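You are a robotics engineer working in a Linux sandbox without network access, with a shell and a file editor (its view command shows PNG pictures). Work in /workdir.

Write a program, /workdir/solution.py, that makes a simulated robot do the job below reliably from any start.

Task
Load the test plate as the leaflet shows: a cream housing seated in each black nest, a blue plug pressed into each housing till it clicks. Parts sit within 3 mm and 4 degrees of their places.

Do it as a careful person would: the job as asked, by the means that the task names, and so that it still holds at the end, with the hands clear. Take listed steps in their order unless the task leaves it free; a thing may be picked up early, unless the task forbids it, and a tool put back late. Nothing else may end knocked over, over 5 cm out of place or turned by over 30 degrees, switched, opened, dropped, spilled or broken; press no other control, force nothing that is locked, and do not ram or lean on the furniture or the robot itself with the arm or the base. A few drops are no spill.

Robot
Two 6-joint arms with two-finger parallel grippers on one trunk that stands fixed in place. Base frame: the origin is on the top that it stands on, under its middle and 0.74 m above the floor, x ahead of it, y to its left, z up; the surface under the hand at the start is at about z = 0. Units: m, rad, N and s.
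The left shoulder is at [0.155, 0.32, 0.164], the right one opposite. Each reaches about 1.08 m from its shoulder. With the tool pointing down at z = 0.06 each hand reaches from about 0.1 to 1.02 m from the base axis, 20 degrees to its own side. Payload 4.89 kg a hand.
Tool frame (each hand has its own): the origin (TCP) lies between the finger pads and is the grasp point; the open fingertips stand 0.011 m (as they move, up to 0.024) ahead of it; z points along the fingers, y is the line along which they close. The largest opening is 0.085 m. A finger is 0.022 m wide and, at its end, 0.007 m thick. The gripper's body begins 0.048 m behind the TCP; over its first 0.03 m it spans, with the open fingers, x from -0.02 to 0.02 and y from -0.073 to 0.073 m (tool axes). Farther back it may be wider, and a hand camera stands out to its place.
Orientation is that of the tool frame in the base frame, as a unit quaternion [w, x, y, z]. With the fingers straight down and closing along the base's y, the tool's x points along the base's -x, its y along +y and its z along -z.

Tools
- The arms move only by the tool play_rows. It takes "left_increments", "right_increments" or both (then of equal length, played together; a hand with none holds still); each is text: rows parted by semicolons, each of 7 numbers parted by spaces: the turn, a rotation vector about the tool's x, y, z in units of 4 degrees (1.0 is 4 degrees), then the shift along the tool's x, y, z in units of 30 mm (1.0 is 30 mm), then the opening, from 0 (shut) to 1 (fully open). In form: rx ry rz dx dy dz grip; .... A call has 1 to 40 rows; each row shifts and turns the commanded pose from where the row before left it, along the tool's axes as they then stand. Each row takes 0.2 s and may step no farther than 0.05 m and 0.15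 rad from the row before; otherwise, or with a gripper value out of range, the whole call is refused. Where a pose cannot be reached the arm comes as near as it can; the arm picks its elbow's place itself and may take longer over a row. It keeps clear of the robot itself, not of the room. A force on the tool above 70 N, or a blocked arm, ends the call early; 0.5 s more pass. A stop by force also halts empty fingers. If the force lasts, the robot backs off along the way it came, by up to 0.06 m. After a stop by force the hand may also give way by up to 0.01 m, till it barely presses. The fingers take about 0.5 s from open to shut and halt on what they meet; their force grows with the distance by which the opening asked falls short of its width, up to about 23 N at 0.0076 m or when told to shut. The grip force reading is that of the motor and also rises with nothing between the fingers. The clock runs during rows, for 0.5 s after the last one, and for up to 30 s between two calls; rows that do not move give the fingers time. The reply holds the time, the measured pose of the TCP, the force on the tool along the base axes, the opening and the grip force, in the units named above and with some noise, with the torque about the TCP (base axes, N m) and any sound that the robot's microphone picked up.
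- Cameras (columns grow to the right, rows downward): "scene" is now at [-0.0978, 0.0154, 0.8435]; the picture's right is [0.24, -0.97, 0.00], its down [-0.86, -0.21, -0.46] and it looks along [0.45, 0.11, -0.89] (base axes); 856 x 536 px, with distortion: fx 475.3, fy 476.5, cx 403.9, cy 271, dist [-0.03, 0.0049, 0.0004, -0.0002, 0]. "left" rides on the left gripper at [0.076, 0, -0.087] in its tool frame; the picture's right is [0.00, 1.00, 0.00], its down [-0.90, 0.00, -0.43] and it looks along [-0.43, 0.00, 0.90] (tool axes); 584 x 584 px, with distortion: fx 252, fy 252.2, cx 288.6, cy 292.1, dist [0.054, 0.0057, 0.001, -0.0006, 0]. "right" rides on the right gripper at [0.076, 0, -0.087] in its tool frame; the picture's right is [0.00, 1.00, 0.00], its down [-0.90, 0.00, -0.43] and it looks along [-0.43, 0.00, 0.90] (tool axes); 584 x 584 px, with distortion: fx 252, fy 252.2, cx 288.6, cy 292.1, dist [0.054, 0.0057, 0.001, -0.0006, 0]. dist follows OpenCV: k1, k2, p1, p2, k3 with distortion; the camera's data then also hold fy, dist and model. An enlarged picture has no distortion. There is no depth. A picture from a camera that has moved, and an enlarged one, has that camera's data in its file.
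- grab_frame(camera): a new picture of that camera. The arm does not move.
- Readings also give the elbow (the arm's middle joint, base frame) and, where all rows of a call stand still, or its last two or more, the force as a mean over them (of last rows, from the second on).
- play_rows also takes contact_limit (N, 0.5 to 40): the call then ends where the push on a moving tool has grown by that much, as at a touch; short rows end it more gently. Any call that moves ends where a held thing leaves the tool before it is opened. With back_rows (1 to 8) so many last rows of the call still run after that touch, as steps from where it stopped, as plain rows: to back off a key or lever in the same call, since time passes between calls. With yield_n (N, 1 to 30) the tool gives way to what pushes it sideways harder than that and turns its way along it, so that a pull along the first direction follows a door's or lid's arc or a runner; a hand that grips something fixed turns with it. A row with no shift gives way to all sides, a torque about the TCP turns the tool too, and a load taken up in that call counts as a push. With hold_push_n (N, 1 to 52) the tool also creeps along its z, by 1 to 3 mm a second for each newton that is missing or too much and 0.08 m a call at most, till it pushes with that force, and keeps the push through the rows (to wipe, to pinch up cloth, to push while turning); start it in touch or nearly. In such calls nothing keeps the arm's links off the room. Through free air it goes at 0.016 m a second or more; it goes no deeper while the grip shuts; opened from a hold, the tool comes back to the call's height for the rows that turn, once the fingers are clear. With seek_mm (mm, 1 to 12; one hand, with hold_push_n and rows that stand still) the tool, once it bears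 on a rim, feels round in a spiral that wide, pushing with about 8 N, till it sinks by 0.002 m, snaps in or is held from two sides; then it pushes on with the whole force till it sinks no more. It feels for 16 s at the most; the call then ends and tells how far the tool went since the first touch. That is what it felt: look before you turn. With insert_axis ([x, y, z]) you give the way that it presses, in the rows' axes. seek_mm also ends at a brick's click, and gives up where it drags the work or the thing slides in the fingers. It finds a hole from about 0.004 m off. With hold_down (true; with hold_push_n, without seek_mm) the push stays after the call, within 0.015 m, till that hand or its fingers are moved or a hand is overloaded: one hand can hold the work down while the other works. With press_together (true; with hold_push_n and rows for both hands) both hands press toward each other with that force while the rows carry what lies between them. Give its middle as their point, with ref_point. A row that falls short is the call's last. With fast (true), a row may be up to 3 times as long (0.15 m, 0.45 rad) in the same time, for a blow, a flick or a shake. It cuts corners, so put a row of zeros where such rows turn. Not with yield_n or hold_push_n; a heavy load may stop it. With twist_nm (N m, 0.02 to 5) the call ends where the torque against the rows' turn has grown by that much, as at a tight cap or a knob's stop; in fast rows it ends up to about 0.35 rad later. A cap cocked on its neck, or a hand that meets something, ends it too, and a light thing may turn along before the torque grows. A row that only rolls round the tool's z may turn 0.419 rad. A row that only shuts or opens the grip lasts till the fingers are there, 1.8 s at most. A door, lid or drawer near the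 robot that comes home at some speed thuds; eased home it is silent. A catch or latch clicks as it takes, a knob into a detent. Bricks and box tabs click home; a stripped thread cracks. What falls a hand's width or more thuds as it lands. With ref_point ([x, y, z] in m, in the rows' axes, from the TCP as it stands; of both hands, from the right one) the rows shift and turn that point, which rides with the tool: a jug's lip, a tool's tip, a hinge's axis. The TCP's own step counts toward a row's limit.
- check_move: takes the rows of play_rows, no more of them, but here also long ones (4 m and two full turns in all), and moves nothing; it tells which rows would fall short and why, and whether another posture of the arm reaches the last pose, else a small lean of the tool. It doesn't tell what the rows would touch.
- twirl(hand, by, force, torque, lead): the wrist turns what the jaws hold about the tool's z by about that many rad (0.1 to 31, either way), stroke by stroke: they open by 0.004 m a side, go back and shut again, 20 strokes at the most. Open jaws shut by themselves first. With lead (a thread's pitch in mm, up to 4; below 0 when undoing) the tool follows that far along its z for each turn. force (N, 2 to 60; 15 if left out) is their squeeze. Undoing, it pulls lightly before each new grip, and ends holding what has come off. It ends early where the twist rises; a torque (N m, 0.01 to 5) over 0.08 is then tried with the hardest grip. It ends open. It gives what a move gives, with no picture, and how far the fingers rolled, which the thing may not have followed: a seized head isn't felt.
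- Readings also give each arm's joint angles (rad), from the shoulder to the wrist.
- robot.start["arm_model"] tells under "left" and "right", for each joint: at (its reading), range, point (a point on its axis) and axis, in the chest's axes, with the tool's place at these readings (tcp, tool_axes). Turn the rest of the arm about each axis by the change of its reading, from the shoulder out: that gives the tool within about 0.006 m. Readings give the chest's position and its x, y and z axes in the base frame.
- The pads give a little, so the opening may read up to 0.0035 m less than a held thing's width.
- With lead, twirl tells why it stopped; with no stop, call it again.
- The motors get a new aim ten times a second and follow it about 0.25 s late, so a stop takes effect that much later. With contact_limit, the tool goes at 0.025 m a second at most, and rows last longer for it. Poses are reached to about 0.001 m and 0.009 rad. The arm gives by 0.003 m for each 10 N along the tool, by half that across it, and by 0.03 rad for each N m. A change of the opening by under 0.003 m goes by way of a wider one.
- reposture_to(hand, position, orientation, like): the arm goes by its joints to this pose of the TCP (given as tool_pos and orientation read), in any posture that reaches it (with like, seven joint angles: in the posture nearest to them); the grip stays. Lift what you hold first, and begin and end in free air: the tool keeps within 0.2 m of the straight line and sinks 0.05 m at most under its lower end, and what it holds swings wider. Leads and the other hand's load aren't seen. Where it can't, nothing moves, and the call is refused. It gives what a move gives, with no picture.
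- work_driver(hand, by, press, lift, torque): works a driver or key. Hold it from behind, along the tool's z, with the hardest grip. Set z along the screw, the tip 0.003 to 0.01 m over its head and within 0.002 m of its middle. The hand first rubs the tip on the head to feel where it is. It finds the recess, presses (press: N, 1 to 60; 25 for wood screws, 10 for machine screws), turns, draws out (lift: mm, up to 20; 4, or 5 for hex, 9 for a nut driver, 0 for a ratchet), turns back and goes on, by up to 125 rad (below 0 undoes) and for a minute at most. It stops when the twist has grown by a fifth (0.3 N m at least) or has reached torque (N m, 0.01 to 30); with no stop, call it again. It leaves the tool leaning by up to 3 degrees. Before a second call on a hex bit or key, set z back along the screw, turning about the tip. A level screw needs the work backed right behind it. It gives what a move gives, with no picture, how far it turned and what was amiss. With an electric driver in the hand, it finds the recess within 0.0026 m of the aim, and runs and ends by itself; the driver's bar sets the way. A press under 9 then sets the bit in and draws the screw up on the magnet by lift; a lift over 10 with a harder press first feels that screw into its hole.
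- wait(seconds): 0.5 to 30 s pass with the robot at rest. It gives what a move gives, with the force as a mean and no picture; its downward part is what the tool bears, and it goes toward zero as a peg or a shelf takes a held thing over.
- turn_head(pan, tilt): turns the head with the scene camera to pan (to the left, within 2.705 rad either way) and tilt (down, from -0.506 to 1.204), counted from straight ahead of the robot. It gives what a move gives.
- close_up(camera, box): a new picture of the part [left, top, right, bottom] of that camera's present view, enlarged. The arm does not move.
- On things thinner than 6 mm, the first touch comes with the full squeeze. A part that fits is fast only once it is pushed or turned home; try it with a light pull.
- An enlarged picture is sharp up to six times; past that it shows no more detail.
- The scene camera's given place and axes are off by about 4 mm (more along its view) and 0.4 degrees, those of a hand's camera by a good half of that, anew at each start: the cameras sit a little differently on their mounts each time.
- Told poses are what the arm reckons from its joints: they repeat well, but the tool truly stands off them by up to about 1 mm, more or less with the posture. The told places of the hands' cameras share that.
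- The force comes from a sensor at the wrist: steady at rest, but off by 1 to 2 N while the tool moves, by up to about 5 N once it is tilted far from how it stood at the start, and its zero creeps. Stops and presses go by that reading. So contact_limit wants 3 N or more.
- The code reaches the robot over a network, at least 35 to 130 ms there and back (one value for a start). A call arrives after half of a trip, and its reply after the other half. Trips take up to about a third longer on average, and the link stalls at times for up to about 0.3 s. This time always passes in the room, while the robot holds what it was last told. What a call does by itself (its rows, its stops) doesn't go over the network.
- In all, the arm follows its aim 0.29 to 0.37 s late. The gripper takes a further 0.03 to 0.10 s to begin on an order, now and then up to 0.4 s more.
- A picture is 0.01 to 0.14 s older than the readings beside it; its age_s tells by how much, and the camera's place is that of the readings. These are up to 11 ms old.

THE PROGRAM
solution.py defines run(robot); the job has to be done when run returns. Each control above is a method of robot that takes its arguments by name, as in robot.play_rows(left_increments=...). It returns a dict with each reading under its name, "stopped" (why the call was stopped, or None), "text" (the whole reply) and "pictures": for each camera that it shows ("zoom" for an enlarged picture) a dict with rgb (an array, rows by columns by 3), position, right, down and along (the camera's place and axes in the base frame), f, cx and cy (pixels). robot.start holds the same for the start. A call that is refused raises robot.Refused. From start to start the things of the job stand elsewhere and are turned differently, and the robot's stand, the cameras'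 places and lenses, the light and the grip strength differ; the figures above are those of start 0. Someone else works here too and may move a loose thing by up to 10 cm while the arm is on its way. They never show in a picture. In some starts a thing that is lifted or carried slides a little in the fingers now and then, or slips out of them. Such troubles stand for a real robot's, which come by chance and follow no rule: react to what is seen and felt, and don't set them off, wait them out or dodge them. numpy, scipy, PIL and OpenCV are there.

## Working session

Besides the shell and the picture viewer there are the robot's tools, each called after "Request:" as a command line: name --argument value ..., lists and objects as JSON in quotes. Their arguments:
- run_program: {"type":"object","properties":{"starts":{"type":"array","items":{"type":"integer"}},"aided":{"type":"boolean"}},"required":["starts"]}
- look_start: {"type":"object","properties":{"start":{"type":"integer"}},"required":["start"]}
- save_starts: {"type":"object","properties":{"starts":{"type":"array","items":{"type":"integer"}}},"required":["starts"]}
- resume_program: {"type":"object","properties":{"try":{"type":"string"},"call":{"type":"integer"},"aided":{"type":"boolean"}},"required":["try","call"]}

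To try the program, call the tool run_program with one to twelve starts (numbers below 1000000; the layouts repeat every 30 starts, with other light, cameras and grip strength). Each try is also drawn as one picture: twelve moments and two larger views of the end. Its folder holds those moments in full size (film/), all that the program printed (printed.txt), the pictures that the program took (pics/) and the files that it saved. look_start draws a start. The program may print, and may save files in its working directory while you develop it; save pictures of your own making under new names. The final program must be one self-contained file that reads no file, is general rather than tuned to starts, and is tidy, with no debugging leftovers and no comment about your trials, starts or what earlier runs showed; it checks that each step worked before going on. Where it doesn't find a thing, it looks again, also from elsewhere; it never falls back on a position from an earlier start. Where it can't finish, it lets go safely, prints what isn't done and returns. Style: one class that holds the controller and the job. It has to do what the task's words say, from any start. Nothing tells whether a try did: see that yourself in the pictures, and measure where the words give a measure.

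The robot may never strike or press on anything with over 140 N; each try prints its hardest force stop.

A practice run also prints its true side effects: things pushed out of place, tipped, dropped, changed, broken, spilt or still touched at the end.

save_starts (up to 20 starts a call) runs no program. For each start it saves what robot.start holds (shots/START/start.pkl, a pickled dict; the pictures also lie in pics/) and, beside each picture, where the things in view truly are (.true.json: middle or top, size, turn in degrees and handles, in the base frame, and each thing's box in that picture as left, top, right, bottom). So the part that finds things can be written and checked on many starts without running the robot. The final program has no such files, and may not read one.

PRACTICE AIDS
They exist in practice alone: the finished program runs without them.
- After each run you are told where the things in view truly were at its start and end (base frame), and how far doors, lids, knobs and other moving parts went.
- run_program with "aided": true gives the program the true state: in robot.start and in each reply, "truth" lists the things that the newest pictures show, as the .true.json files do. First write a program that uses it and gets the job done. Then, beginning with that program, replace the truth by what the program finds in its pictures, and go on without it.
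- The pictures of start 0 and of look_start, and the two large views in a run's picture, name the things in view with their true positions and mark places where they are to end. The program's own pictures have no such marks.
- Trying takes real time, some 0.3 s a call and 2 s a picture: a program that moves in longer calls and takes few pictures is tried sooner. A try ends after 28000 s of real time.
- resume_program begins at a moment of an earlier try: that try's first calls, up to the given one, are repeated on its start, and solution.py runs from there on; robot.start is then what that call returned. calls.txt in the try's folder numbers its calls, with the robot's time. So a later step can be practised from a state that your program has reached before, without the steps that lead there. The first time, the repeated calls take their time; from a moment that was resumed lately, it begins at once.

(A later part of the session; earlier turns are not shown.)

View /workdir/dev/m0.png

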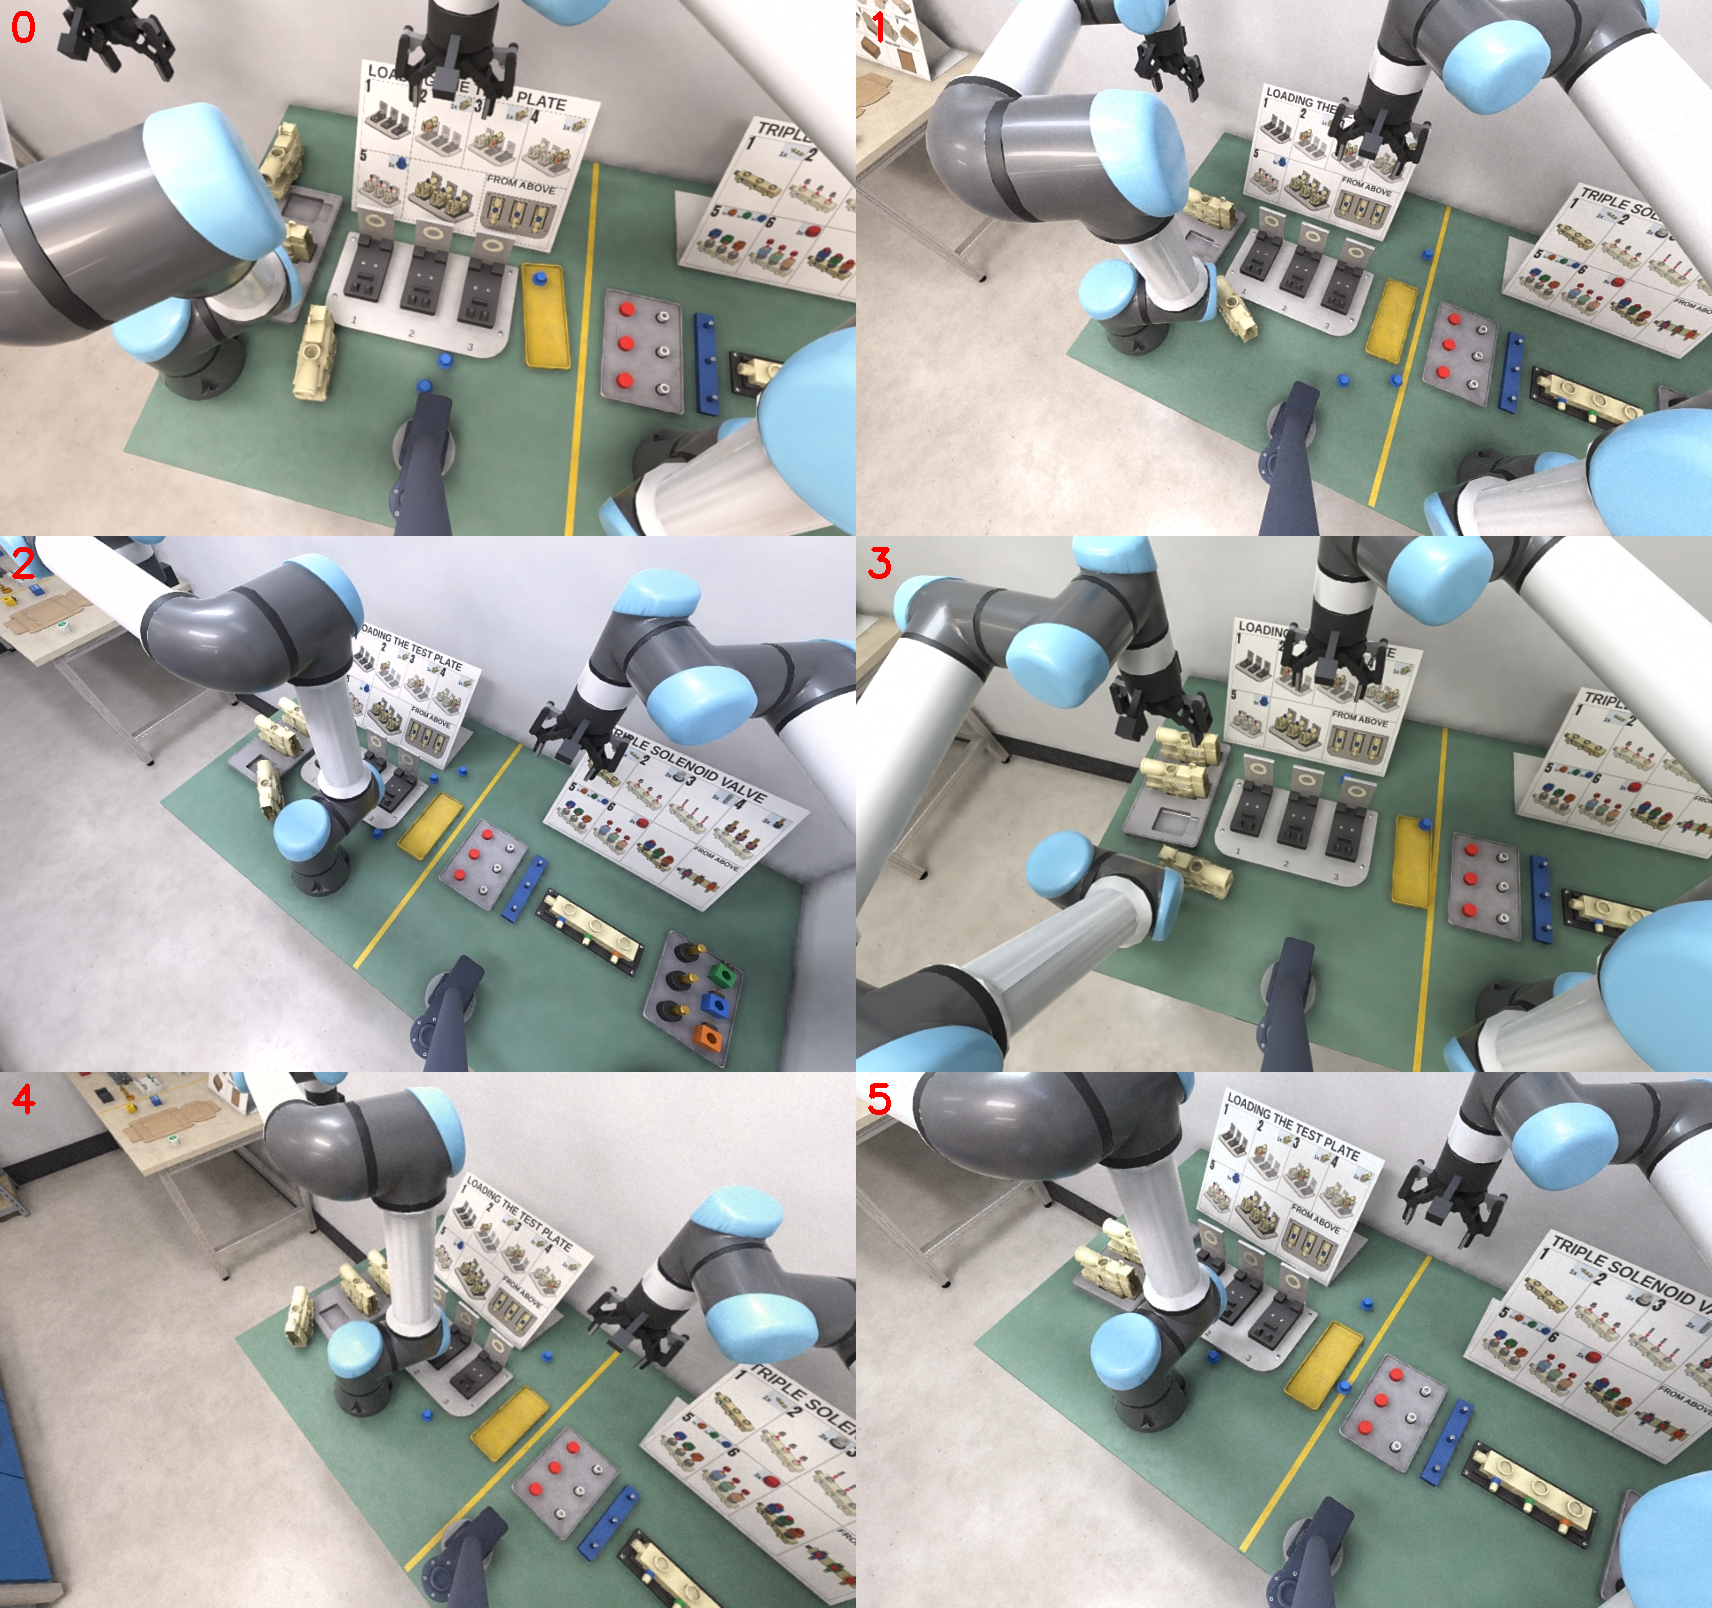

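View /workdir/dev/m1.png

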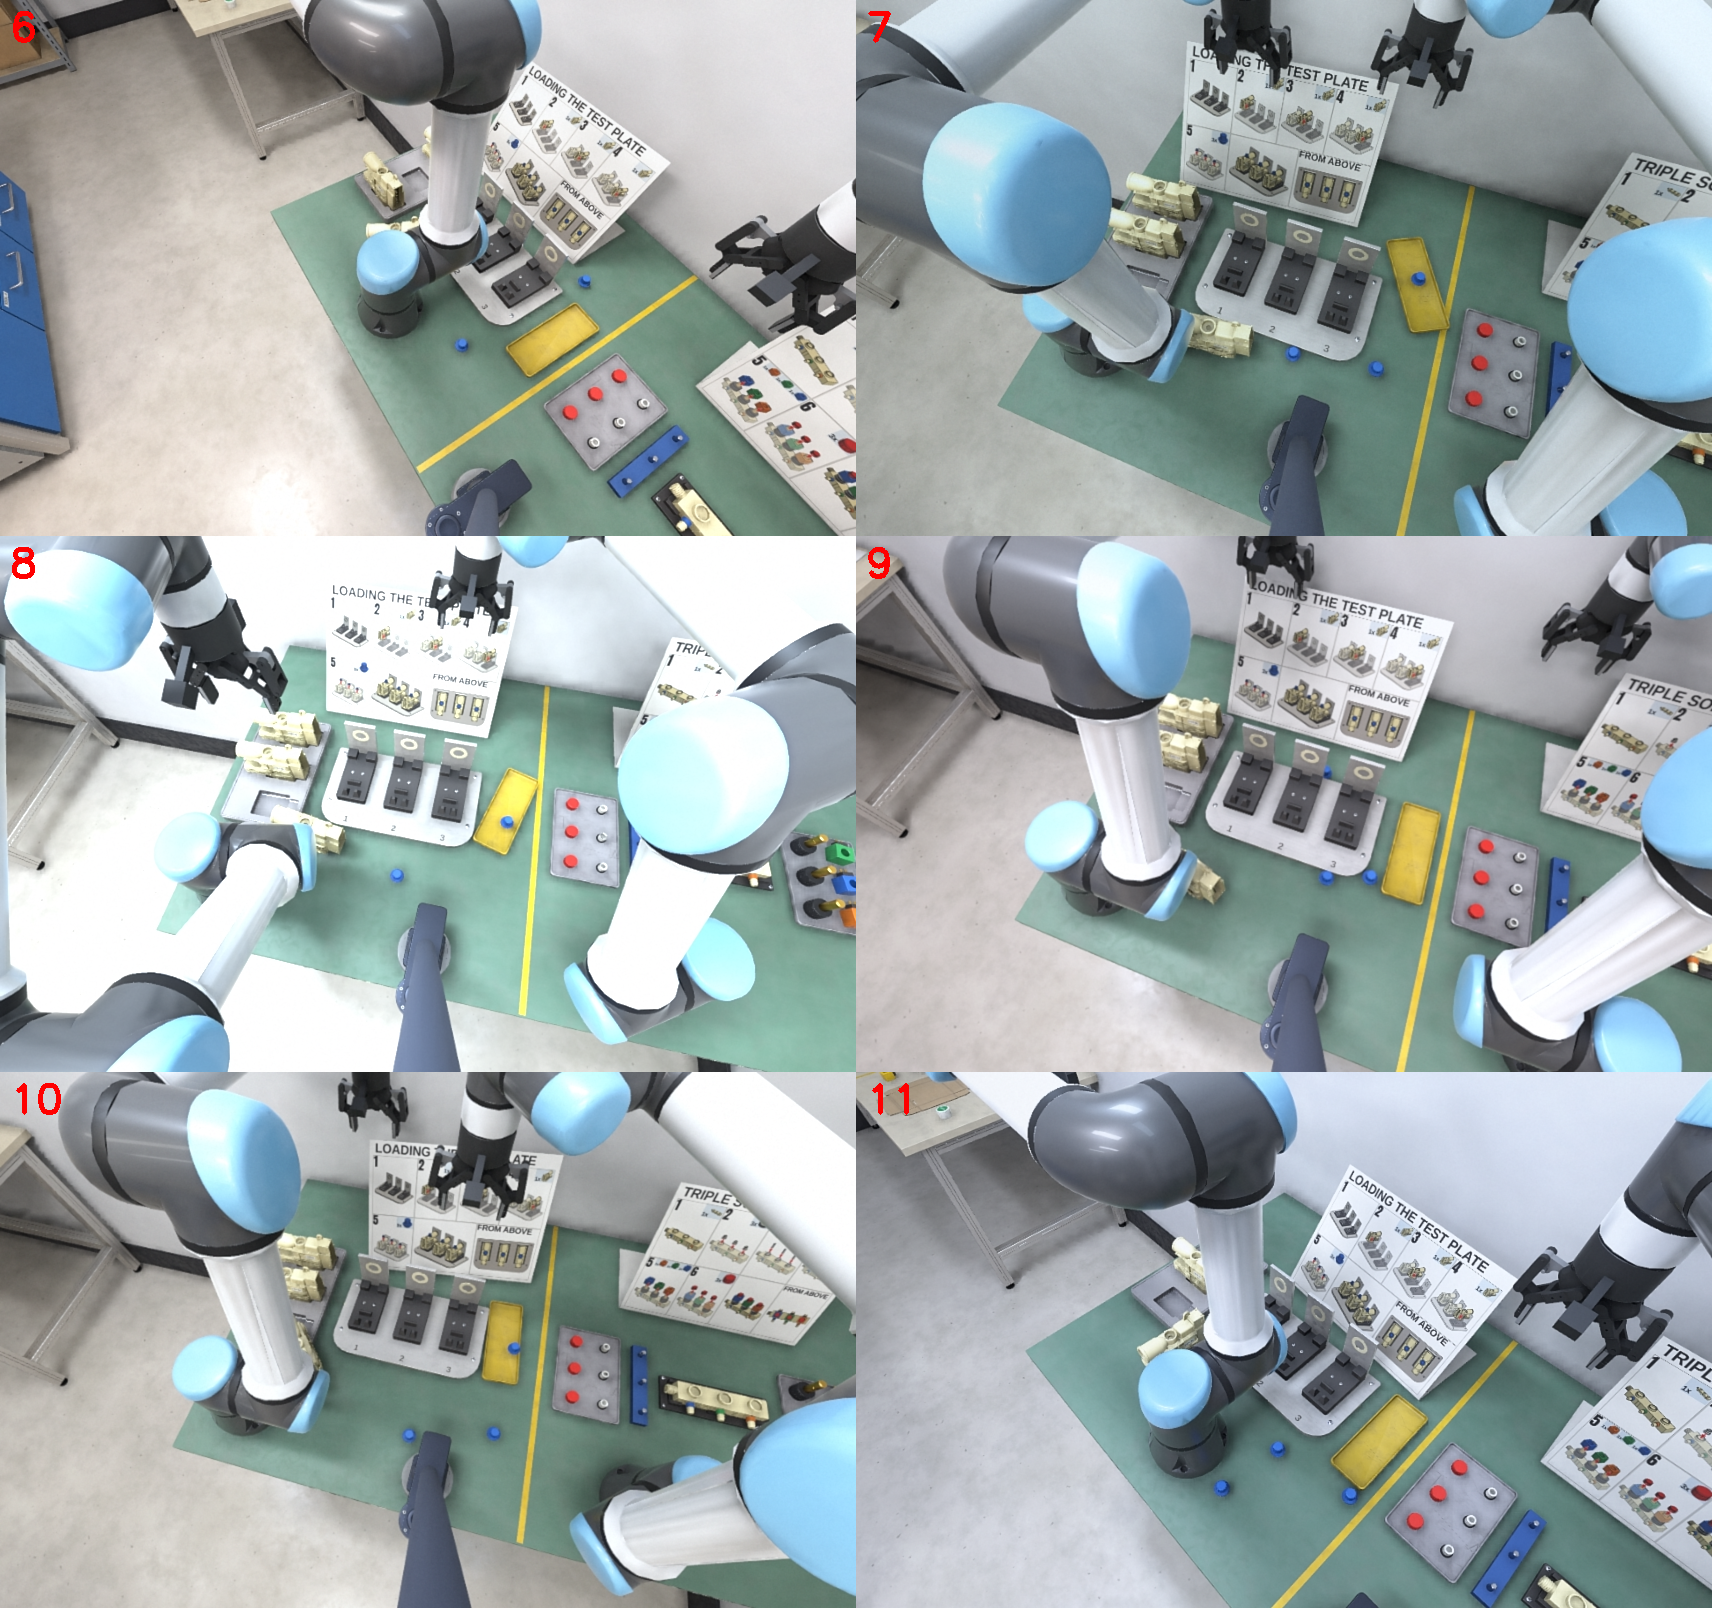

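```bash
cd /workdir; cat > solution.py <<'E'
import numpy as np, cv2, pickle
def run(robot):
    r=robot.play_rows(right_increments="0 0 0 0 -1 0 1;"*10+"0 0 0 0 0 0 1")
    print(r['text'])
    print(r.keys(), r['pictures'].keys())
    r=robot.grab_frame(camera='scene')
    print(r['text'])
    for i,b in enumerate([[345,50,605,255],[350,70,480,170],[470,80,600,180],[350,140,480,240],[450,160,580,250],[325,205,525,365],[340,200,440,310],[280,300,350,405],[410,345,460,400]]):
        r=robot.close_up(camera='scene',box=b)
        print(r['text'],{k:(v.shape if k=='rgb' else v) for k,v in r['pictures']['zoom'].items()})
E
```

```text
(no output)
```

Request:
run_program --starts '[0]' --aided true

```text
start 0: the program ran to its end; ended at 4 s after 11 calls; force stops 0; side effects: none; picture: runs/004_start0/film.png
truly, at the start (base frame, m): valve housing middle [0.104, 0.216, 0.052], turned 8.0 degrees; valve housing middle [0.307, 0.367, 0.06], turned -91.0 degrees; valve housing middle [0.483, 0.418, 0.057], turned 0.0 degrees; test plug middle [0.361, -0.152, 0.017], turned -5.0 degrees; test plug middle [0.103, 0.02, 0.013], turned 11.0 degrees; test plug middle [0.158, -0.005, 0.013], turned 151.0 degrees; leaflet middle [0.527, 0.042, 0.133], turned -90.0 degrees; pocket tray middle [0.307, 0.365, 0.011], turned -91.0 degrees
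truly, at the end (base frame, m): valve housing middle [0.104, 0.216, 0.052], turned 8.0 degrees; valve housing middle [0.307, 0.367, 0.06], turned -91.0 degrees; valve housing middle [0.483, 0.418, 0.057], turned 0.0 degrees; test plug middle [0.361, -0.152, 0.017], turned -5.0 degrees; test plug middle [0.103, 0.02, 0.013], turned 11.0 degrees; test plug middle [0.158, -0.005, 0.013], turned 151.0 degrees; pocket tray middle [0.307, 0.365, 0.011], turned -91.0 degrees; retaining cap middle [0.338, -0.323, 0.012], turned 90.0 degrees; plug tray middle [0.293, -0.171, 0.006], turned -80.0 degrees; retaining cap middle [0.268, -0.323, 0.012], turned 90.0 degrees; diaphragm middle [0.338, -0.39, 0.012], turned 90.0 degrees; diaphragm tray middle [0.268, -0.355, 0.005], turned -90.0 degrees; diaphragm middle [0.268, -0.39, 0.012], turned 90.0 degrees; retaining cap middle [0.198, -0.323, 0.012], turned 90.0 degrees; leaflet middle [0.527, 0.042, 0.133], turned -90.0 degrees; plunger middle [0.338, -0.47, 0.018], turned 90.0 degrees
: 577.9, 'age_s': 0.041, 'rgb': (537, 856, 3)}
5.32 times; it has an f, cx and cy of its own {'position': array([-0.0978,  0.0154,  0.8435]), 'right': array([ 0.2404, -0.9707,  0.    ]), 'down': array([-0.8621, -0.2135, -0.4596]), 'along': array([ 0.4461,  0.1105, -0.8881]), 'f': 2529.0, 'cx': 368.3, 'cy': 1073.6, 'age_s': 0.044, 'rgb': (537, 856, 3)}
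5.28 times; it has an f, cx and cy of its own {'position': array([-0.0978,  0.0154,  0.8435]), 'right': array([ 0.2404, -0.9707,  0.    ]), 'down': array([-0.8621, -0.2135, -0.4596]), 'along': array([ 0.4461,  0.1105, -0.8881]), 'f': 2511.6, 'cx': -270.5, 'cy': 1017.2, 'age_s': 0.025, 'rgb': (537, 856, 3)}
5.36 times; it has an f, cx and cy of its own {'position': array([-0.0978,  0.0154,  0.8435]), 'right': array([ 0.2404, -0.9707,  0.    ]), 'down': array([-0.8621, -0.2135, -0.4596]), 'along': array([ 0.4461,  0.1105, -0.8881]), 'f': 2546.8, 'cx': 368.2, 'cy': 702.4, 'age_s': 0.018, 'rgb': (537, 856, 3)}
5.93 times; it has an f, cx and cy of its own {'position': array([-0.0978,  0.0154,  0.8435]), 'right': array([ 0.2404, -0.9707,  0.    ]), 'down': array([-0.8621, -0.2135, -0.4596]), 'along': array([ 0.4461,  0.1105, -0.8881]), 'f': 2820.1, 'cx': -234.5, 'cy': 661.1, 'age_s': 0.022, 'rgb': (537, 856, 3)}
3.35 times; it has an f, cx and cy of its own {'position': array([-0.0978,  0.0154,  0.8435]), 'right': array([ 0.2404, -0.9707,  0.    ]), 'down': array([-0.8621, -0.2135, -0.4596]), 'along': array([ 0.4461,  0.1105, -0.8881]), 'f': 1593.4, 'cx': 356.8, 'cy': 221.2, 'age_s': 0.046, 'rgb': (537, 856, 3)}
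4.88 times; it has an f, cx and cy of its own {'position': array([-0.0978,  0.0154,  0.8435]), 'right': array([ 0.2404, -0.9707,  0.    ]), 'down': array([-0.8621, -0.2135, -0.4596]), 'along': array([ 0.4461,  0.1105, -0.8881]), 'f': 2321.7, 'cx': 495.9, 'cy': 346.4, 'age_s': 0.026, 'rgb': (537, 856, 3)}
5.10 times; it has an f, cx and cy of its own {'position': array([-0.0978,  0.0154,  0.8435]), 'right': array([ 0.2404, -0.9707,  0.    ]), 'down': array([-0.8621, -0.2135, -0.4596]), 'along': array([ 0.4461,  0.1105, -0.8881]), 'f': 2423.9, 'cx': 882.4, 'cy': -147.7, 'age_s': 0.03, 'rgb': (537, 856, 3)}
9.74 times; it has an f, cx and cy of its own {'position': array([-0.0978,  0.0154,  0.8435]), 'right': array([ 0.2404, -0.9707,  0.    ]), 'down': array([-0.8621, -0.2135, -0.4596]), 'along': array([ 0.4461,  0.1105, -0.8881]), 'f': 4628.5, 'cx': 124.2, 'cy': -719.0, 'age_s': 0.043, 'rgb': (537, 856, 3)}
```

```bash
cd /workdir; ls runs/004_start0 runs/004_start0/pics; cat runs/004_start0/calls.txt; head -c 2500 runs/004_start0/printed.txt; cd runs/004_start0/pics; python3 -c "
import cv2,glob,numpy as np
f=sorted(glob.glob('*zoom*.png'));print(f)
I=[cv2.imread(x) for x in f]
cv2.imwrite('/workdir/dev/a.png',np.vstack([np.hstack(I[1:3]),np.hstack(I[3:5])]))
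cv2.imwrite('/workdir/dev/b.png',np.vstack([np.hstack(I[5:7]),np.hstack(I[7:9])]))
"
```

```text
runs/004_start0:
calls.txt
film
film.png
pics
printed.txt
solution.py

runs/004_start0/pics:
000_left.json
000_left.png
000_right.json
000_right.png
000_scene.json
000_scene.png
002_scene.json
002_scene.png
003_zoom.json
003_zoom.png
004_zoom.json
004_zoom.png
005_zoom.json
005_zoom.png
006_zoom.json
006_zoom.png
007_zoom.json
007_zoom.png
008_zoom.json
008_zoom.png
009_zoom.json
009_zoom.png
010_zoom.json
010_zoom.png
011_zoom.json
011_zoom.png
1 2.9 s play_rows
2 3.0 s grab_frame
3 3.3 s close_up
4 3.3 s close_up
5 3.4 s close_up
6 3.5 s close_up
7 3.5 s close_up
8 3.6 s close_up
9 3.7 s close_up
10 3.8 s close_up
11 3.9 s close_up
t: 2.9
left_tool_pos: [0.4057, 0.5611, 0.3282]
left_orientation: [0.0, 0.002, 1.0, 0.0]
left_ft_force: [0.1, -0.4, 0.4]
left_wrist_torque: [0.06, 0.02, -0.01]
left_opening: 0.0852
left_gripper_force: 0.0
left_joint angles: [-0.756, -0.344, 0.0, 1.899, 1.555, 1.571, -0.759]
left_elbow: [-0.04, 0.3171, 0.564]
right_tool_pos: [0.3832, -0.2351, 0.3896]
right_orientation: [0.0, 0.0, 1.0, 0.0]
right_ft_force: [0.3, 1.0, -0.3]
right_wrist_torque: [-0.17, 0.05, 0.02]
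right_opening: 0.0852
right_gripper_force: 0.1
right_joint angles: [0.15, -0.333, 0.0, 1.735, 1.401, 1.569, 0.15]
right_elbow: [-0.0791, -0.4339, 0.5661]
right joints allow a turn about the tool's z of: [2.793, -3.142]
chest position: [0.0001, -0.0, 0.1637]
chest axes: [[1.0, -0.0001, 0.0], [0.0001, 1.0, 0.0], [0.0, 0.0, 1.0]]
head pan, tilt: [0.243, 1.093]
dict_keys(['stopped', 'text', 't', 'left_tool_pos', 'left_orientation', 'left_ft_force', 'left_wrist_torque', 'left_opening', 'left_gripper_force', 'left_joint angles', 'left_elbow', 'right_tool_pos', 'right_orientation', 'right_ft_force', 'right_wrist_torque', 'right_opening', 'right_gripper_force', 'right_joint angles', 'right_elbow', "right joints allow a turn about the tool's z of", 'chest position', 'chest axes', 'head pan, tilt', 'truth', 'pictures']) dict_keys([])
taken
2.59 times; it has an f, cx and cy of its own {'position': array([-0.0978,  0.0154,  0.8435]), 'right': array([ 0.2404, -0.9707,  0.    ]), 'down': array([-0.8621, -0.2135, -0.4596]), 'along': array([ 0.4461,  0.1105, -0.8881]), 'f': 1231.5, 'cx': 241.0, 'cy': 577.9, 'age_s': 0.041, 'rgb': (537, 856, 3)}
5.32 times; it has an f, cx and cy of its own {'position': array([-0.0978,  0.0154,  0.8435]), 'right': array([ 0.2404, -0.9707,  0.    ]), 'down': array([-0.8621, -0.2135, -0.4596]), 'along': array([ 0.4461,  0.1105, -0.8881]), 'f': 2529.0, 'cx': 368.3, 'cy': 1073.6, 'age_s': 0.044, 'rgb': (537, 856, 3)}
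5.28 times; it has an f, cx and cy of its own {'position': array([-0.0978,  0.0154,  0.8435]), 'right': array([ 0.2404, -0.9707,  0.    ]), 'down': array([-0.8621, -0.2135, -0.4596]), 'along': array([ 0.4461,  0.1105, -0.8881]), 'f': 2511.6, 'cx': -270.5, 'cy': 1017.2, 'age_s': 0.025, 'rgb': (537, 856, 3)}
5.36 times; it has an f, cx and cy of its own {'position': array([-0.0978,  0.0154,  0.8435]), 'right': array([ 0.2404, -0.9707,  0.    ]), 'down': array([-0.8621, -0.2135, -0.4596]), 'along': array([ 0.4461,  0.1105, -0.8881]), 'f': 2546.8, 'cx': 368.2, 'cy': 702.4, 'age_['003_zoom.png', '004_zoom.png', '005_zoom.png', '006_zoom.png', '007_zoom.png', '008_zoom.png', '009_zoom.png', '010_zoom.png', '011_zoom.png']
```

View /workdir/dev/a.png

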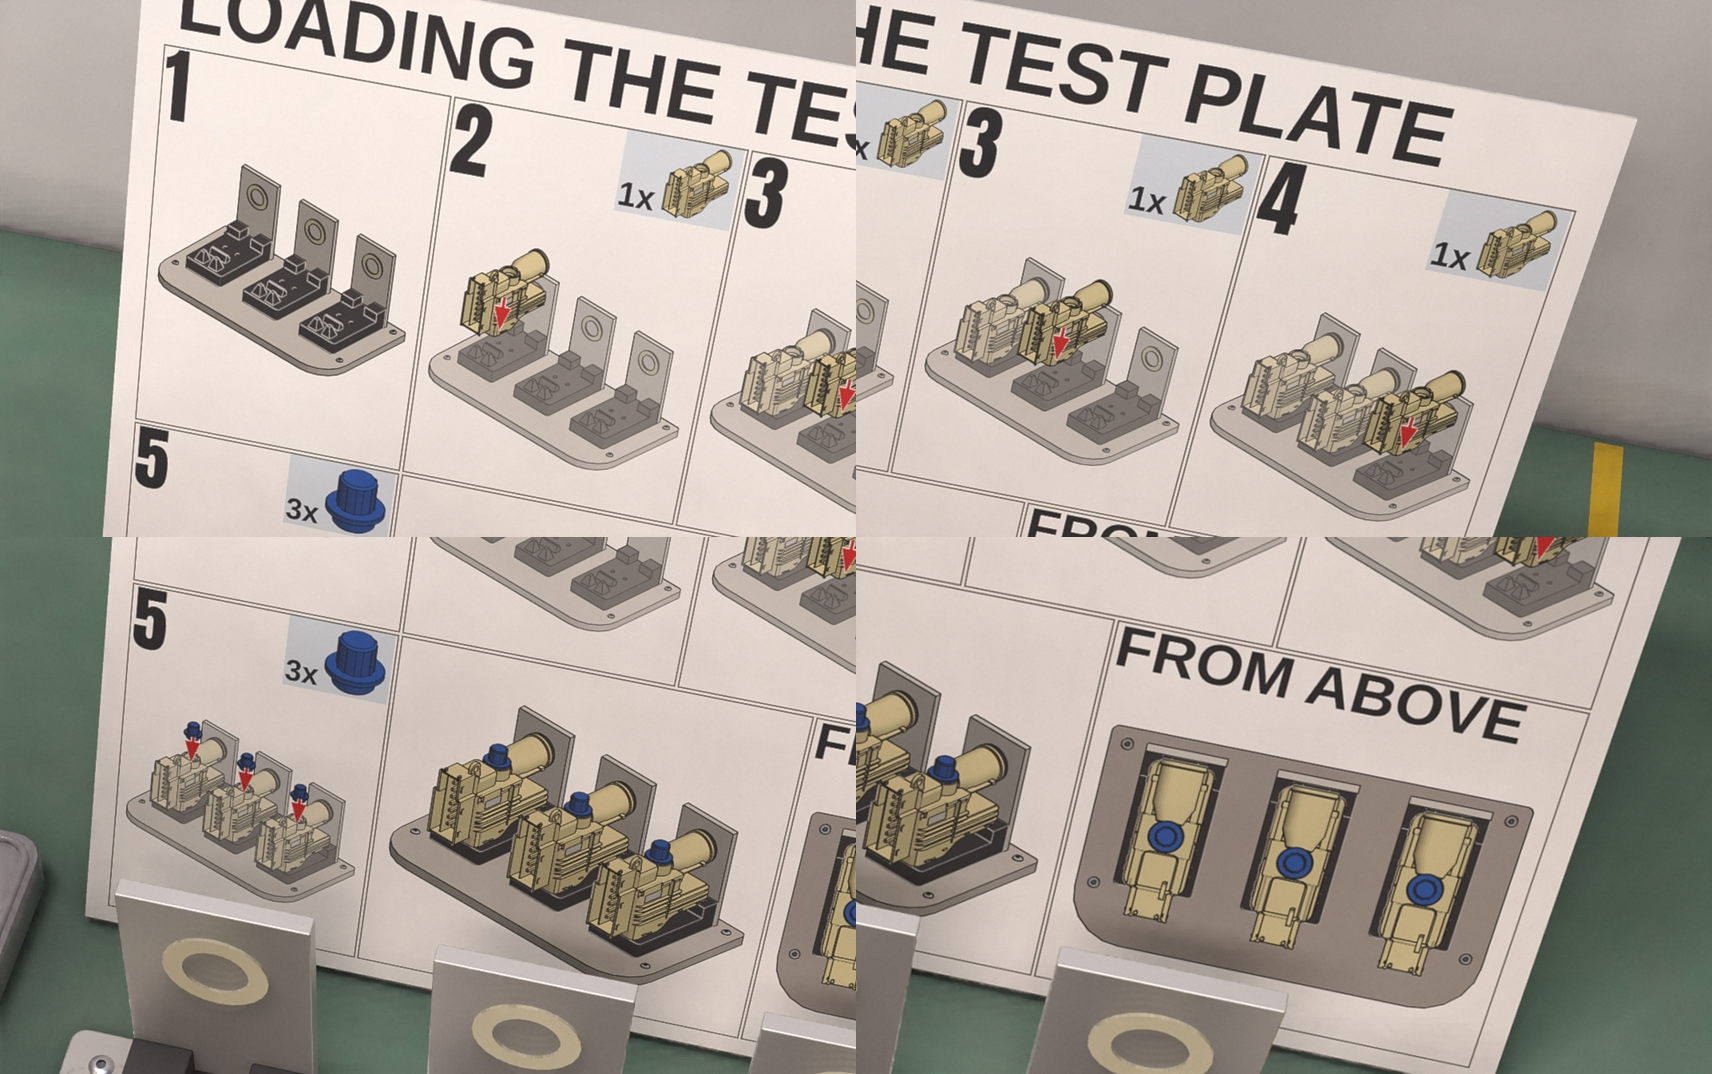

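View /workdir/dev/b.png

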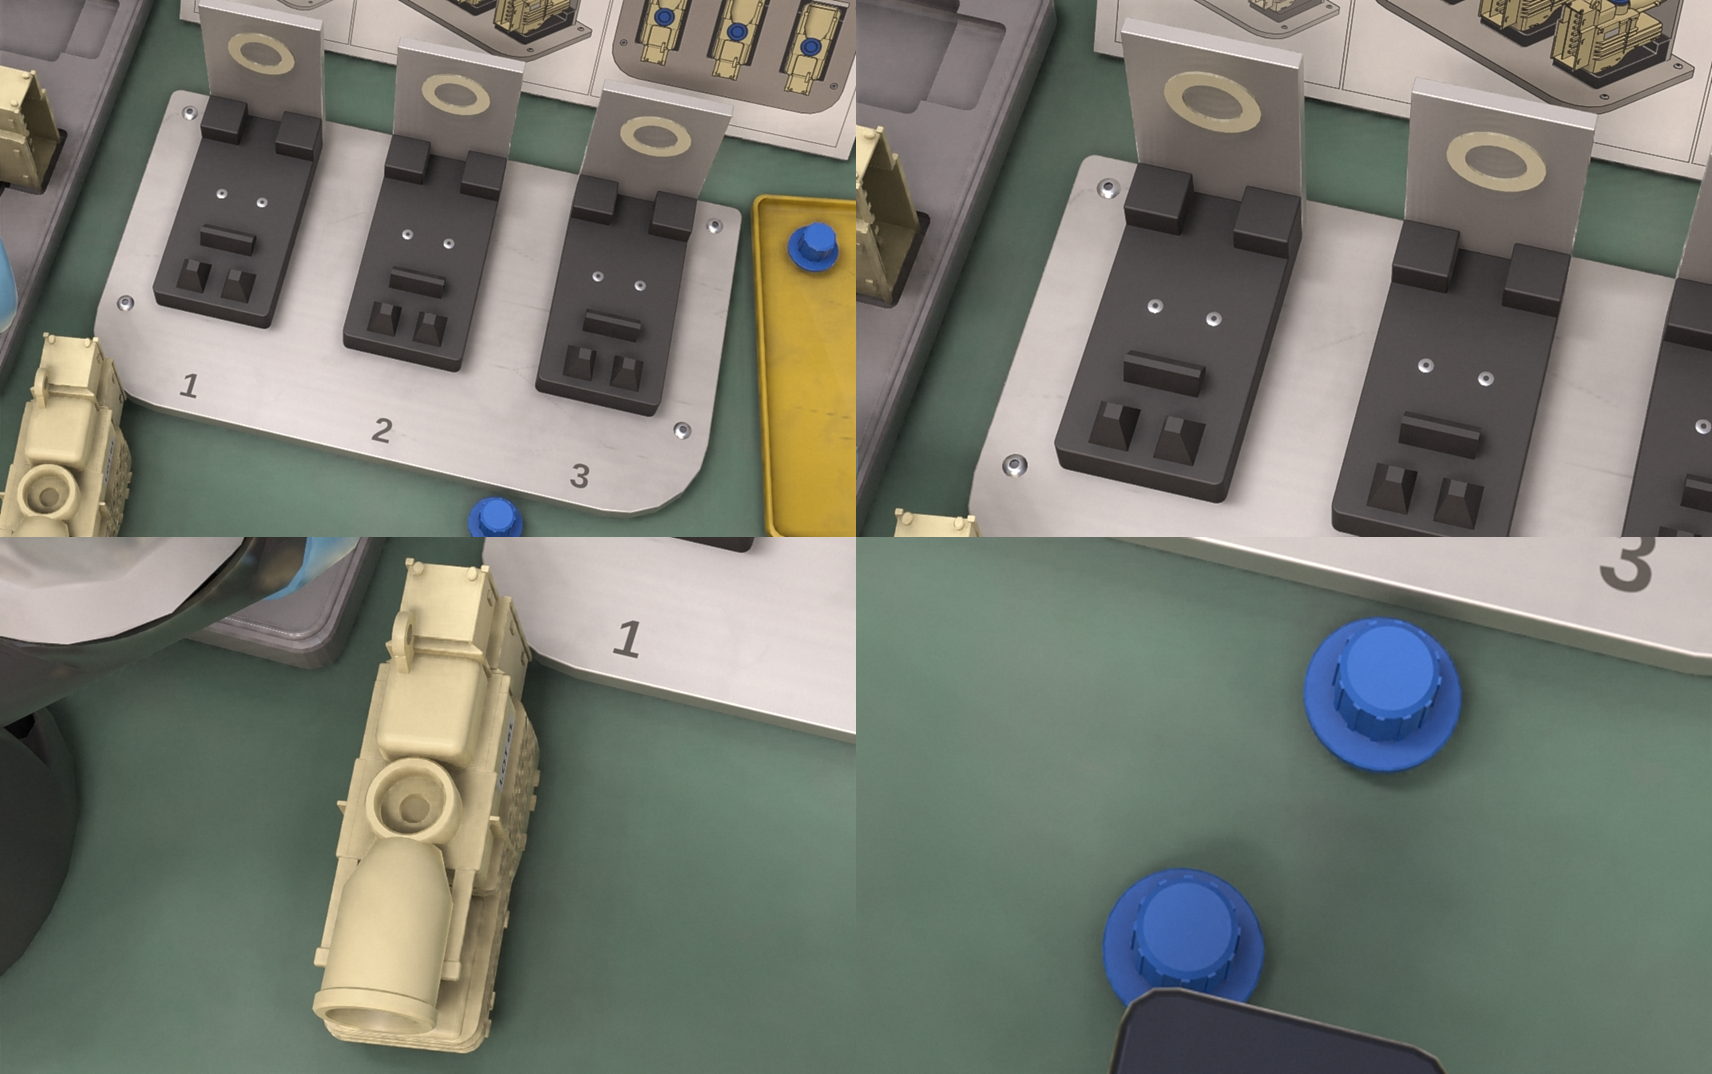

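View /workdir/runs/004_start0/film.png

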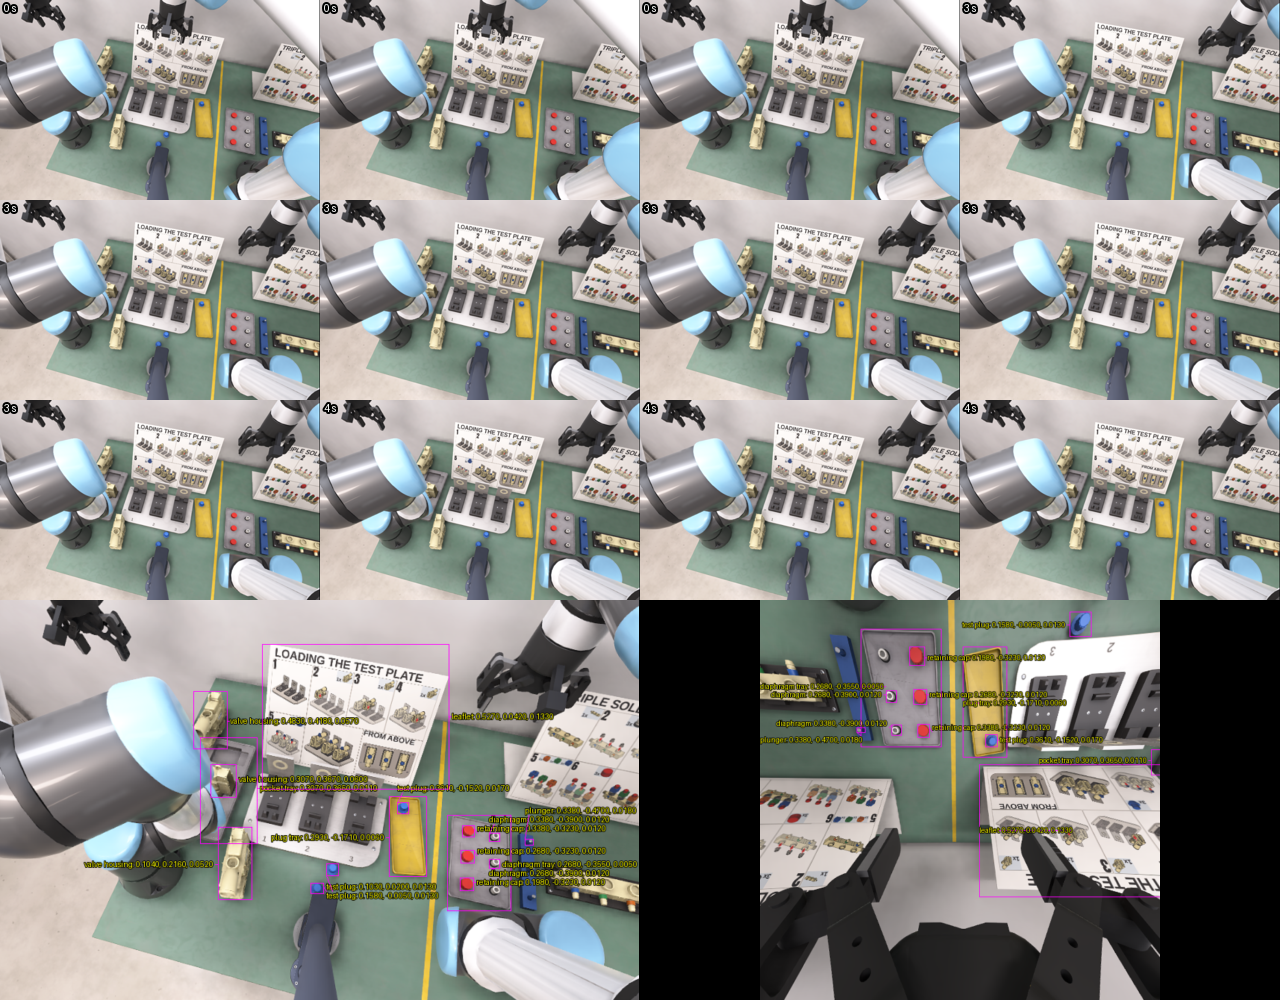

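```bash
cd /workdir; ls -la runs/004_start0/film; python3 -c "
import scipy,cv2,numpy,PIL;print(scipy.__version__,cv2.__version__,numpy.__version__,PIL.__version__)"; pip list 2>/dev/null; which gcc g++ cc; lscpu | head -20
```

```text
total 3764
drwxr-xr-x 2 agent agent   4096 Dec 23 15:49 .
drwxr-xr-x 4 agent agent   4096 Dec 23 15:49 ..
-rw-r--r-- 1 agent agent 309453 Jan  1  1970 00_0s.png
-rw-r--r-- 1 agent agent 309453 Jan  1  1970 01_0s.png
-rw-r--r-- 1 agent agent 309453 Jan  1  1970 02_0s.png
-rw-r--r-- 1 agent agent 319557 Jan  1  1970 03_3s.png
-rw-r--r-- 1 agent agent 319557 Jan  1  1970 04_3s.png
-rw-r--r-- 1 agent agent 319557 Jan  1  1970 05_3s.png
-rw-r--r-- 1 agent agent 319557 Jan  1  1970 06_3s.png
-rw-r--r-- 1 agent agent 319557 Jan  1  1970 07_3s.png
-rw-r--r-- 1 agent agent 319557 Jan  1  1970 08_3s.png
-rw-r--r-- 1 agent agent 319954 Jan  1  1970 09_4s.png
-rw-r--r-- 1 agent agent 319954 Jan  1  1970 10_4s.png
-rw-r--r-- 1 agent agent 319954 Jan  1  1970 11_4s.png
1.16.1 4.12.0 2.3.5 12.3.0which: no gcc in (/usr/local/sbin:/usr/local/bin:/usr/sbin:/usr/bin:/sbin:/bin)
which: no g++ in (/usr/local/sbin:/usr/local/bin:/usr/sbin:/usr/bin:/sbin:/bin)
which: no cc in (/usr/local/sbin:/usr/local/bin:/usr/sbin:/usr/bin:/sbin:/bin)
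bash: lscpu: command not found
```

```bash
cd /workdir; cat > dev/lib0.py <<'E'
import numpy as np, cv2, pickle, time
from scipy.spatial.transform import Rotation as Rot
def pose(R=np.eye(3),p=(0,0,0)):
    T=np.eye(4);T[:3,:3]=R;T[:3,3]=p;return T
def rv(v): return Rot.from_rotvec(v).as_matrix()
def unit(v): v=np.asarray(v,float);return v/np.linalg.norm(v)
DOWN=np.diag([-1.,1,-1])
def down(p,yaw=0,pitch=0,roll=0):
    return pose(rv([0,0,yaw])@DOWN@rv([0,pitch,0])@rv([roll,0,0]),p)
CAMR=np.array([[0,1,0],[-.9026,0,-.4304],[-.4304,0,.9026]]).T
CAM=pose(CAMR,[.076,0,-.087])
def lookat(eye,tgt,dn):
    z=unit(np.subtract(tgt,eye));x=unit(np.cross(dn,z));y=np.cross(z,x)
    return pose(np.c_[x,y,z],eye)@np.linalg.inv(CAM)
def wrap(a): return (a+np.pi)%(2*np.pi)-np.pi
LO=np.array([-2.967,-1.658,.035,-1.152,-2.967,-3.054]);HI=np.array([2.967,1.955,2.862,4.765,2.967,3.054])
def fk(hand,q):
    s=-1 if hand=='left' else 1
    a=s*q[0];h=np.array([np.cos(a),np.sin(a),0]);n=np.array([-h[1],h[0],0]);ez=np.array([0,0,1.])
    B=np.array([.06,-s*.42,.164]);d=lambda t:h*np.sin(t)+ez*np.cos(t)
    w1=B+s*.007*n+.425*d(q[1])+.392*d(q[1]+q[2]);w2=w1+s*.127*n
    t=q[1]+q[2]-q[3];u=h*np.cos(t)-ez*np.sin(t);v=-d(t)
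    z=v*np.sin(q[4])+s*n*np.cos(q[4])
    x0=-u;y0=np.cross(z,x0);r=s*q[5]
    x=x0*np.cos(r)+y0*np.sin(r)
    return pose(np.c_[x,np.cross(z,x),z],w2+.1*u+.242*z)
def ik(hand,T):
    s=-1 if hand=='left' else 1
    z=T[:3,2];B=np.array([.06,-s*.42,.164]);W=T[:3,3]-.242*z-B
    D=np.hypot(W[0],W[1])
    if D<.135: return None
    a=np.arctan2(W[1],W[0])-s*np.arcsin(.134/D)
    h=np.array([np.cos(a),np.sin(a),0]);n=np.array([-h[1],h[0],0])
    u=unit(np.cross(z,n));t=np.arctan2(-u[2],u@h);w=W-.1*u;r,zz=w@h,w[2]
    c=(r*r+zz*zz-.425**2-.392**2)/(2*.425*.392)
    if abs(c)>1: return None
    q3=np.arccos(c);q2=np.arctan2(r,zz)-np.arctan2(.392*np.sin(q3),.425+.392*c)
    q5=np.arccos(s*n@z);x=T[:3,0]
    q=np.array([wrap(s*a),q2,q3,wrap(q2+q3-t-1.8)+1.8,q5,s*np.arctan2(x@np.cross(z,-u),-x@u)])
    return q
class Dev:
    def __init__(s,robot):
        s.robot=robot;s.r=robot.start;s.grip={'left':1.,'right':1.};s.log=[]
    def T(s,h):
        w,x,y,z=s.r[h+'_orientation'];return pose(Rot.from_quat([x,y,z,w]).as_matrix(),s.r[h+'_tool_pos'])
    def rows(s,h,path,grip=None):
        g=s.grip[h] if grip is None else grip
        T=s.T(h);out=[]
        for P in path:
            D=np.linalg.inv(T)@P;T=P
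            out.append(' '.join('%.5f'%v for v in [*Rot.from_matrix(D[:3,:3]).as_rotvec()/np.radians(4),*D[:3,3]/.03,g]))
        return ';'.join(out)
    def play(s,h,path,grip=None,**k):
        if grip is not None: s.grip[h]=grip
        for i in range(0,len(path),40):
            s.r=s.robot.play_rows(**{h+'_increments':s.rows(h,path[i:i+40])},**k)
            if s.r['stopped']: print('STOP',s.r['stopped']);break
        return s.r
    def linepath(s,A,B,step=.03):
        w=Rot.from_matrix(A[:3,:3].T@B[:3,:3]).as_rotvec();d=B[:3,3]-A[:3,3]
        n=int(max(np.linalg.norm(d)/step,np.linalg.norm(w)/.12))+1
        return [pose(A[:3,:3]@rv(w*i/n),A[:3,3]+d*i/n) for i in range(1,n+1)]
    def line(s,h,B,step=.03,**k):
        return s.play(h,s.linepath(s.T(h),B,step)+[B],**k)
    def joint(s,h,B,**k):
        q0=ik(h,s.T(h));q1=ik(h,B)
        assert q1 is not None and (q1>LO).all() and (q1<HI).all(),q1
        P=[fk(h,q0+(q1-q0)*t) for t in np.linspace(0,1,400)];path=[];L=P[0]
        for X in P:
            if np.linalg.norm(X[:3,3]-L[:3,3])>.04 or Rot.from_matrix(L[:3,:3].T@X[:3,:3]).magnitude()>.125: path.append(X);L=X
        r=s.play(h,path+[B,B],**k)
        e=np.linalg.norm(s.T(h)[:3,3]-B[:3,3])
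        if e>.002: print('short',e,r['text'])
        return r
    def setgrip(s,h,g): return s.play(h,[s.T(h)],grip=g)
    def shot(s,cam,tag,tgt=None,rad=None,box=None):
        if tgt is None and box is None:
            r=s.robot.grab_frame(camera=cam);p=r['pictures'][cam];s.last=p
        else:
            if box is None:
                if cam=='scene': c=s.scene
                else:
                    C=s.T(cam)@CAM;c=dict(s.robot.start['pictures'][cam]) if cam in s.robot.start['pictures'] else dict(f=252,cx=290,cy=290);c.update(position=C[:3,3],right=C[:3,0],down=C[:3,1],along=C[:3,2])
                d=np.subtract(tgt,c['position']);z=d@c['along'];u=c['cx']+c['f']*(d@c['right'])/z;v=c['cy']+c['f']*(d@c['down'])/z;k=c['f']*rad/z
                box=[max(0,u-k),max(0,v-k),u+k,v+k]
            r=s.robot.close_up(camera=cam,box=[int(b) for b in box]);p=r['pictures']['zoom']
        if cam=='scene' and 'dist' in p: s.scene=p
        s.log.append(dict(tag=tag,cam=cam,pic=p,truth=r.get('truth'),T={h:s.T(h) for h in('left','right')},op={h:s.r[h+'_opening'] for h in('left','right')}))
        return p
    def save(s): pickle.dump(s.log,open('log.pkl','wb'))
    def show(s,h,msg=''):
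        r=s.r;print(msg,r['t'],r[h+'_tool_pos'],r[h+'_orientation'],'F',r[h+'_ft_force'],'M',r[h+'_wrist_torque'],'op',r[h+'_opening'],r[h+'_gripper_force'],r['stopped'],[l for l in r['text'].split('\n') if not l.startswith(('left','right','chest','head','t:'))])
E
cd dev; python3 -c "
from lib0 import *
for s in (0,2,3,7):
  d=pickle.load(open(f'../shots/{s}/start.pkl','rb'))
  for h in ('left','right'):
    q=np.delete(d['arm_model'][h]['at'],2);T=fk(h,q);print(np.round(T[:3,3]-d[h+'_tool_pos'],4),np.round(T[:3,0],3),np.round(ik(h,T)-q,4))
  # PoE check on a random configuration
for h in ('left','right'):
    m=d['arm_model'][h];q=np.array([.3,.2,1.2,1.0,1.1,-.9]);q7=np.insert(q,2,0);T=np.eye(4)
    for i in range(7):
        if i==2: continue
        R=rv(np.array(m['axis'][i])*(q7[i]-m['at'][i]));p=np.array(m['point'][i]);T=T@pose(R,p-R@p)
    T=T@pose(np.array(m['tool_axes']).T,m['tcp']);T[2,3]+=.164
    print(np.round(T-fk(h,q),3))
"

```

```text
[-0.0001  0.0002 -0.    ] [-1.     0.002 -0.   ] [ 0. -0.  0.  0.  0.  0.]
[ 0.     -0.0001 -0.0001] [-1. -0.  0.] [ 0. -0.  0.  0.  0.  0.]
[ 0.     -0.0001 -0.    ] [-1.     0.001  0.   ] [0. 0. 0. 0. 0. 0.]
[-0.0001  0.0002  0.    ] [-1.     0.001 -0.001] [0. 0. 0. 0. 0. 0.]
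[ 0.0002 -0.0001  0.0002] [-1.    -0.001  0.001] [-0. -0.  0.  0.  0.  0.]
[ 0.0001 -0.0001 -0.0002] [-1.    -0.001  0.001] [ 0. -0.  0.  0.  0.  0.]
[ 0.0001 -0.0003  0.0001] [-1.     0.    -0.001] [-0.  0.  0.  0.  0.  0.]
[-0.0001 -0.0003  0.0002] [-1.    -0.    -0.001] [ 0. -0.  0.  0.  0.  0.]
[[-0. -0. -0.  0.]
 [-0. -0. -0. -0.]
 [-0. -0.  0. -0.]
 [ 0.  0.  0.  0.]]
[[-0.  0.  0.  0.]
 [ 0.  0.  0.  0.]
 [ 0. -0. -0. -0.]
 [ 0.  0.  0.  0.]]
```

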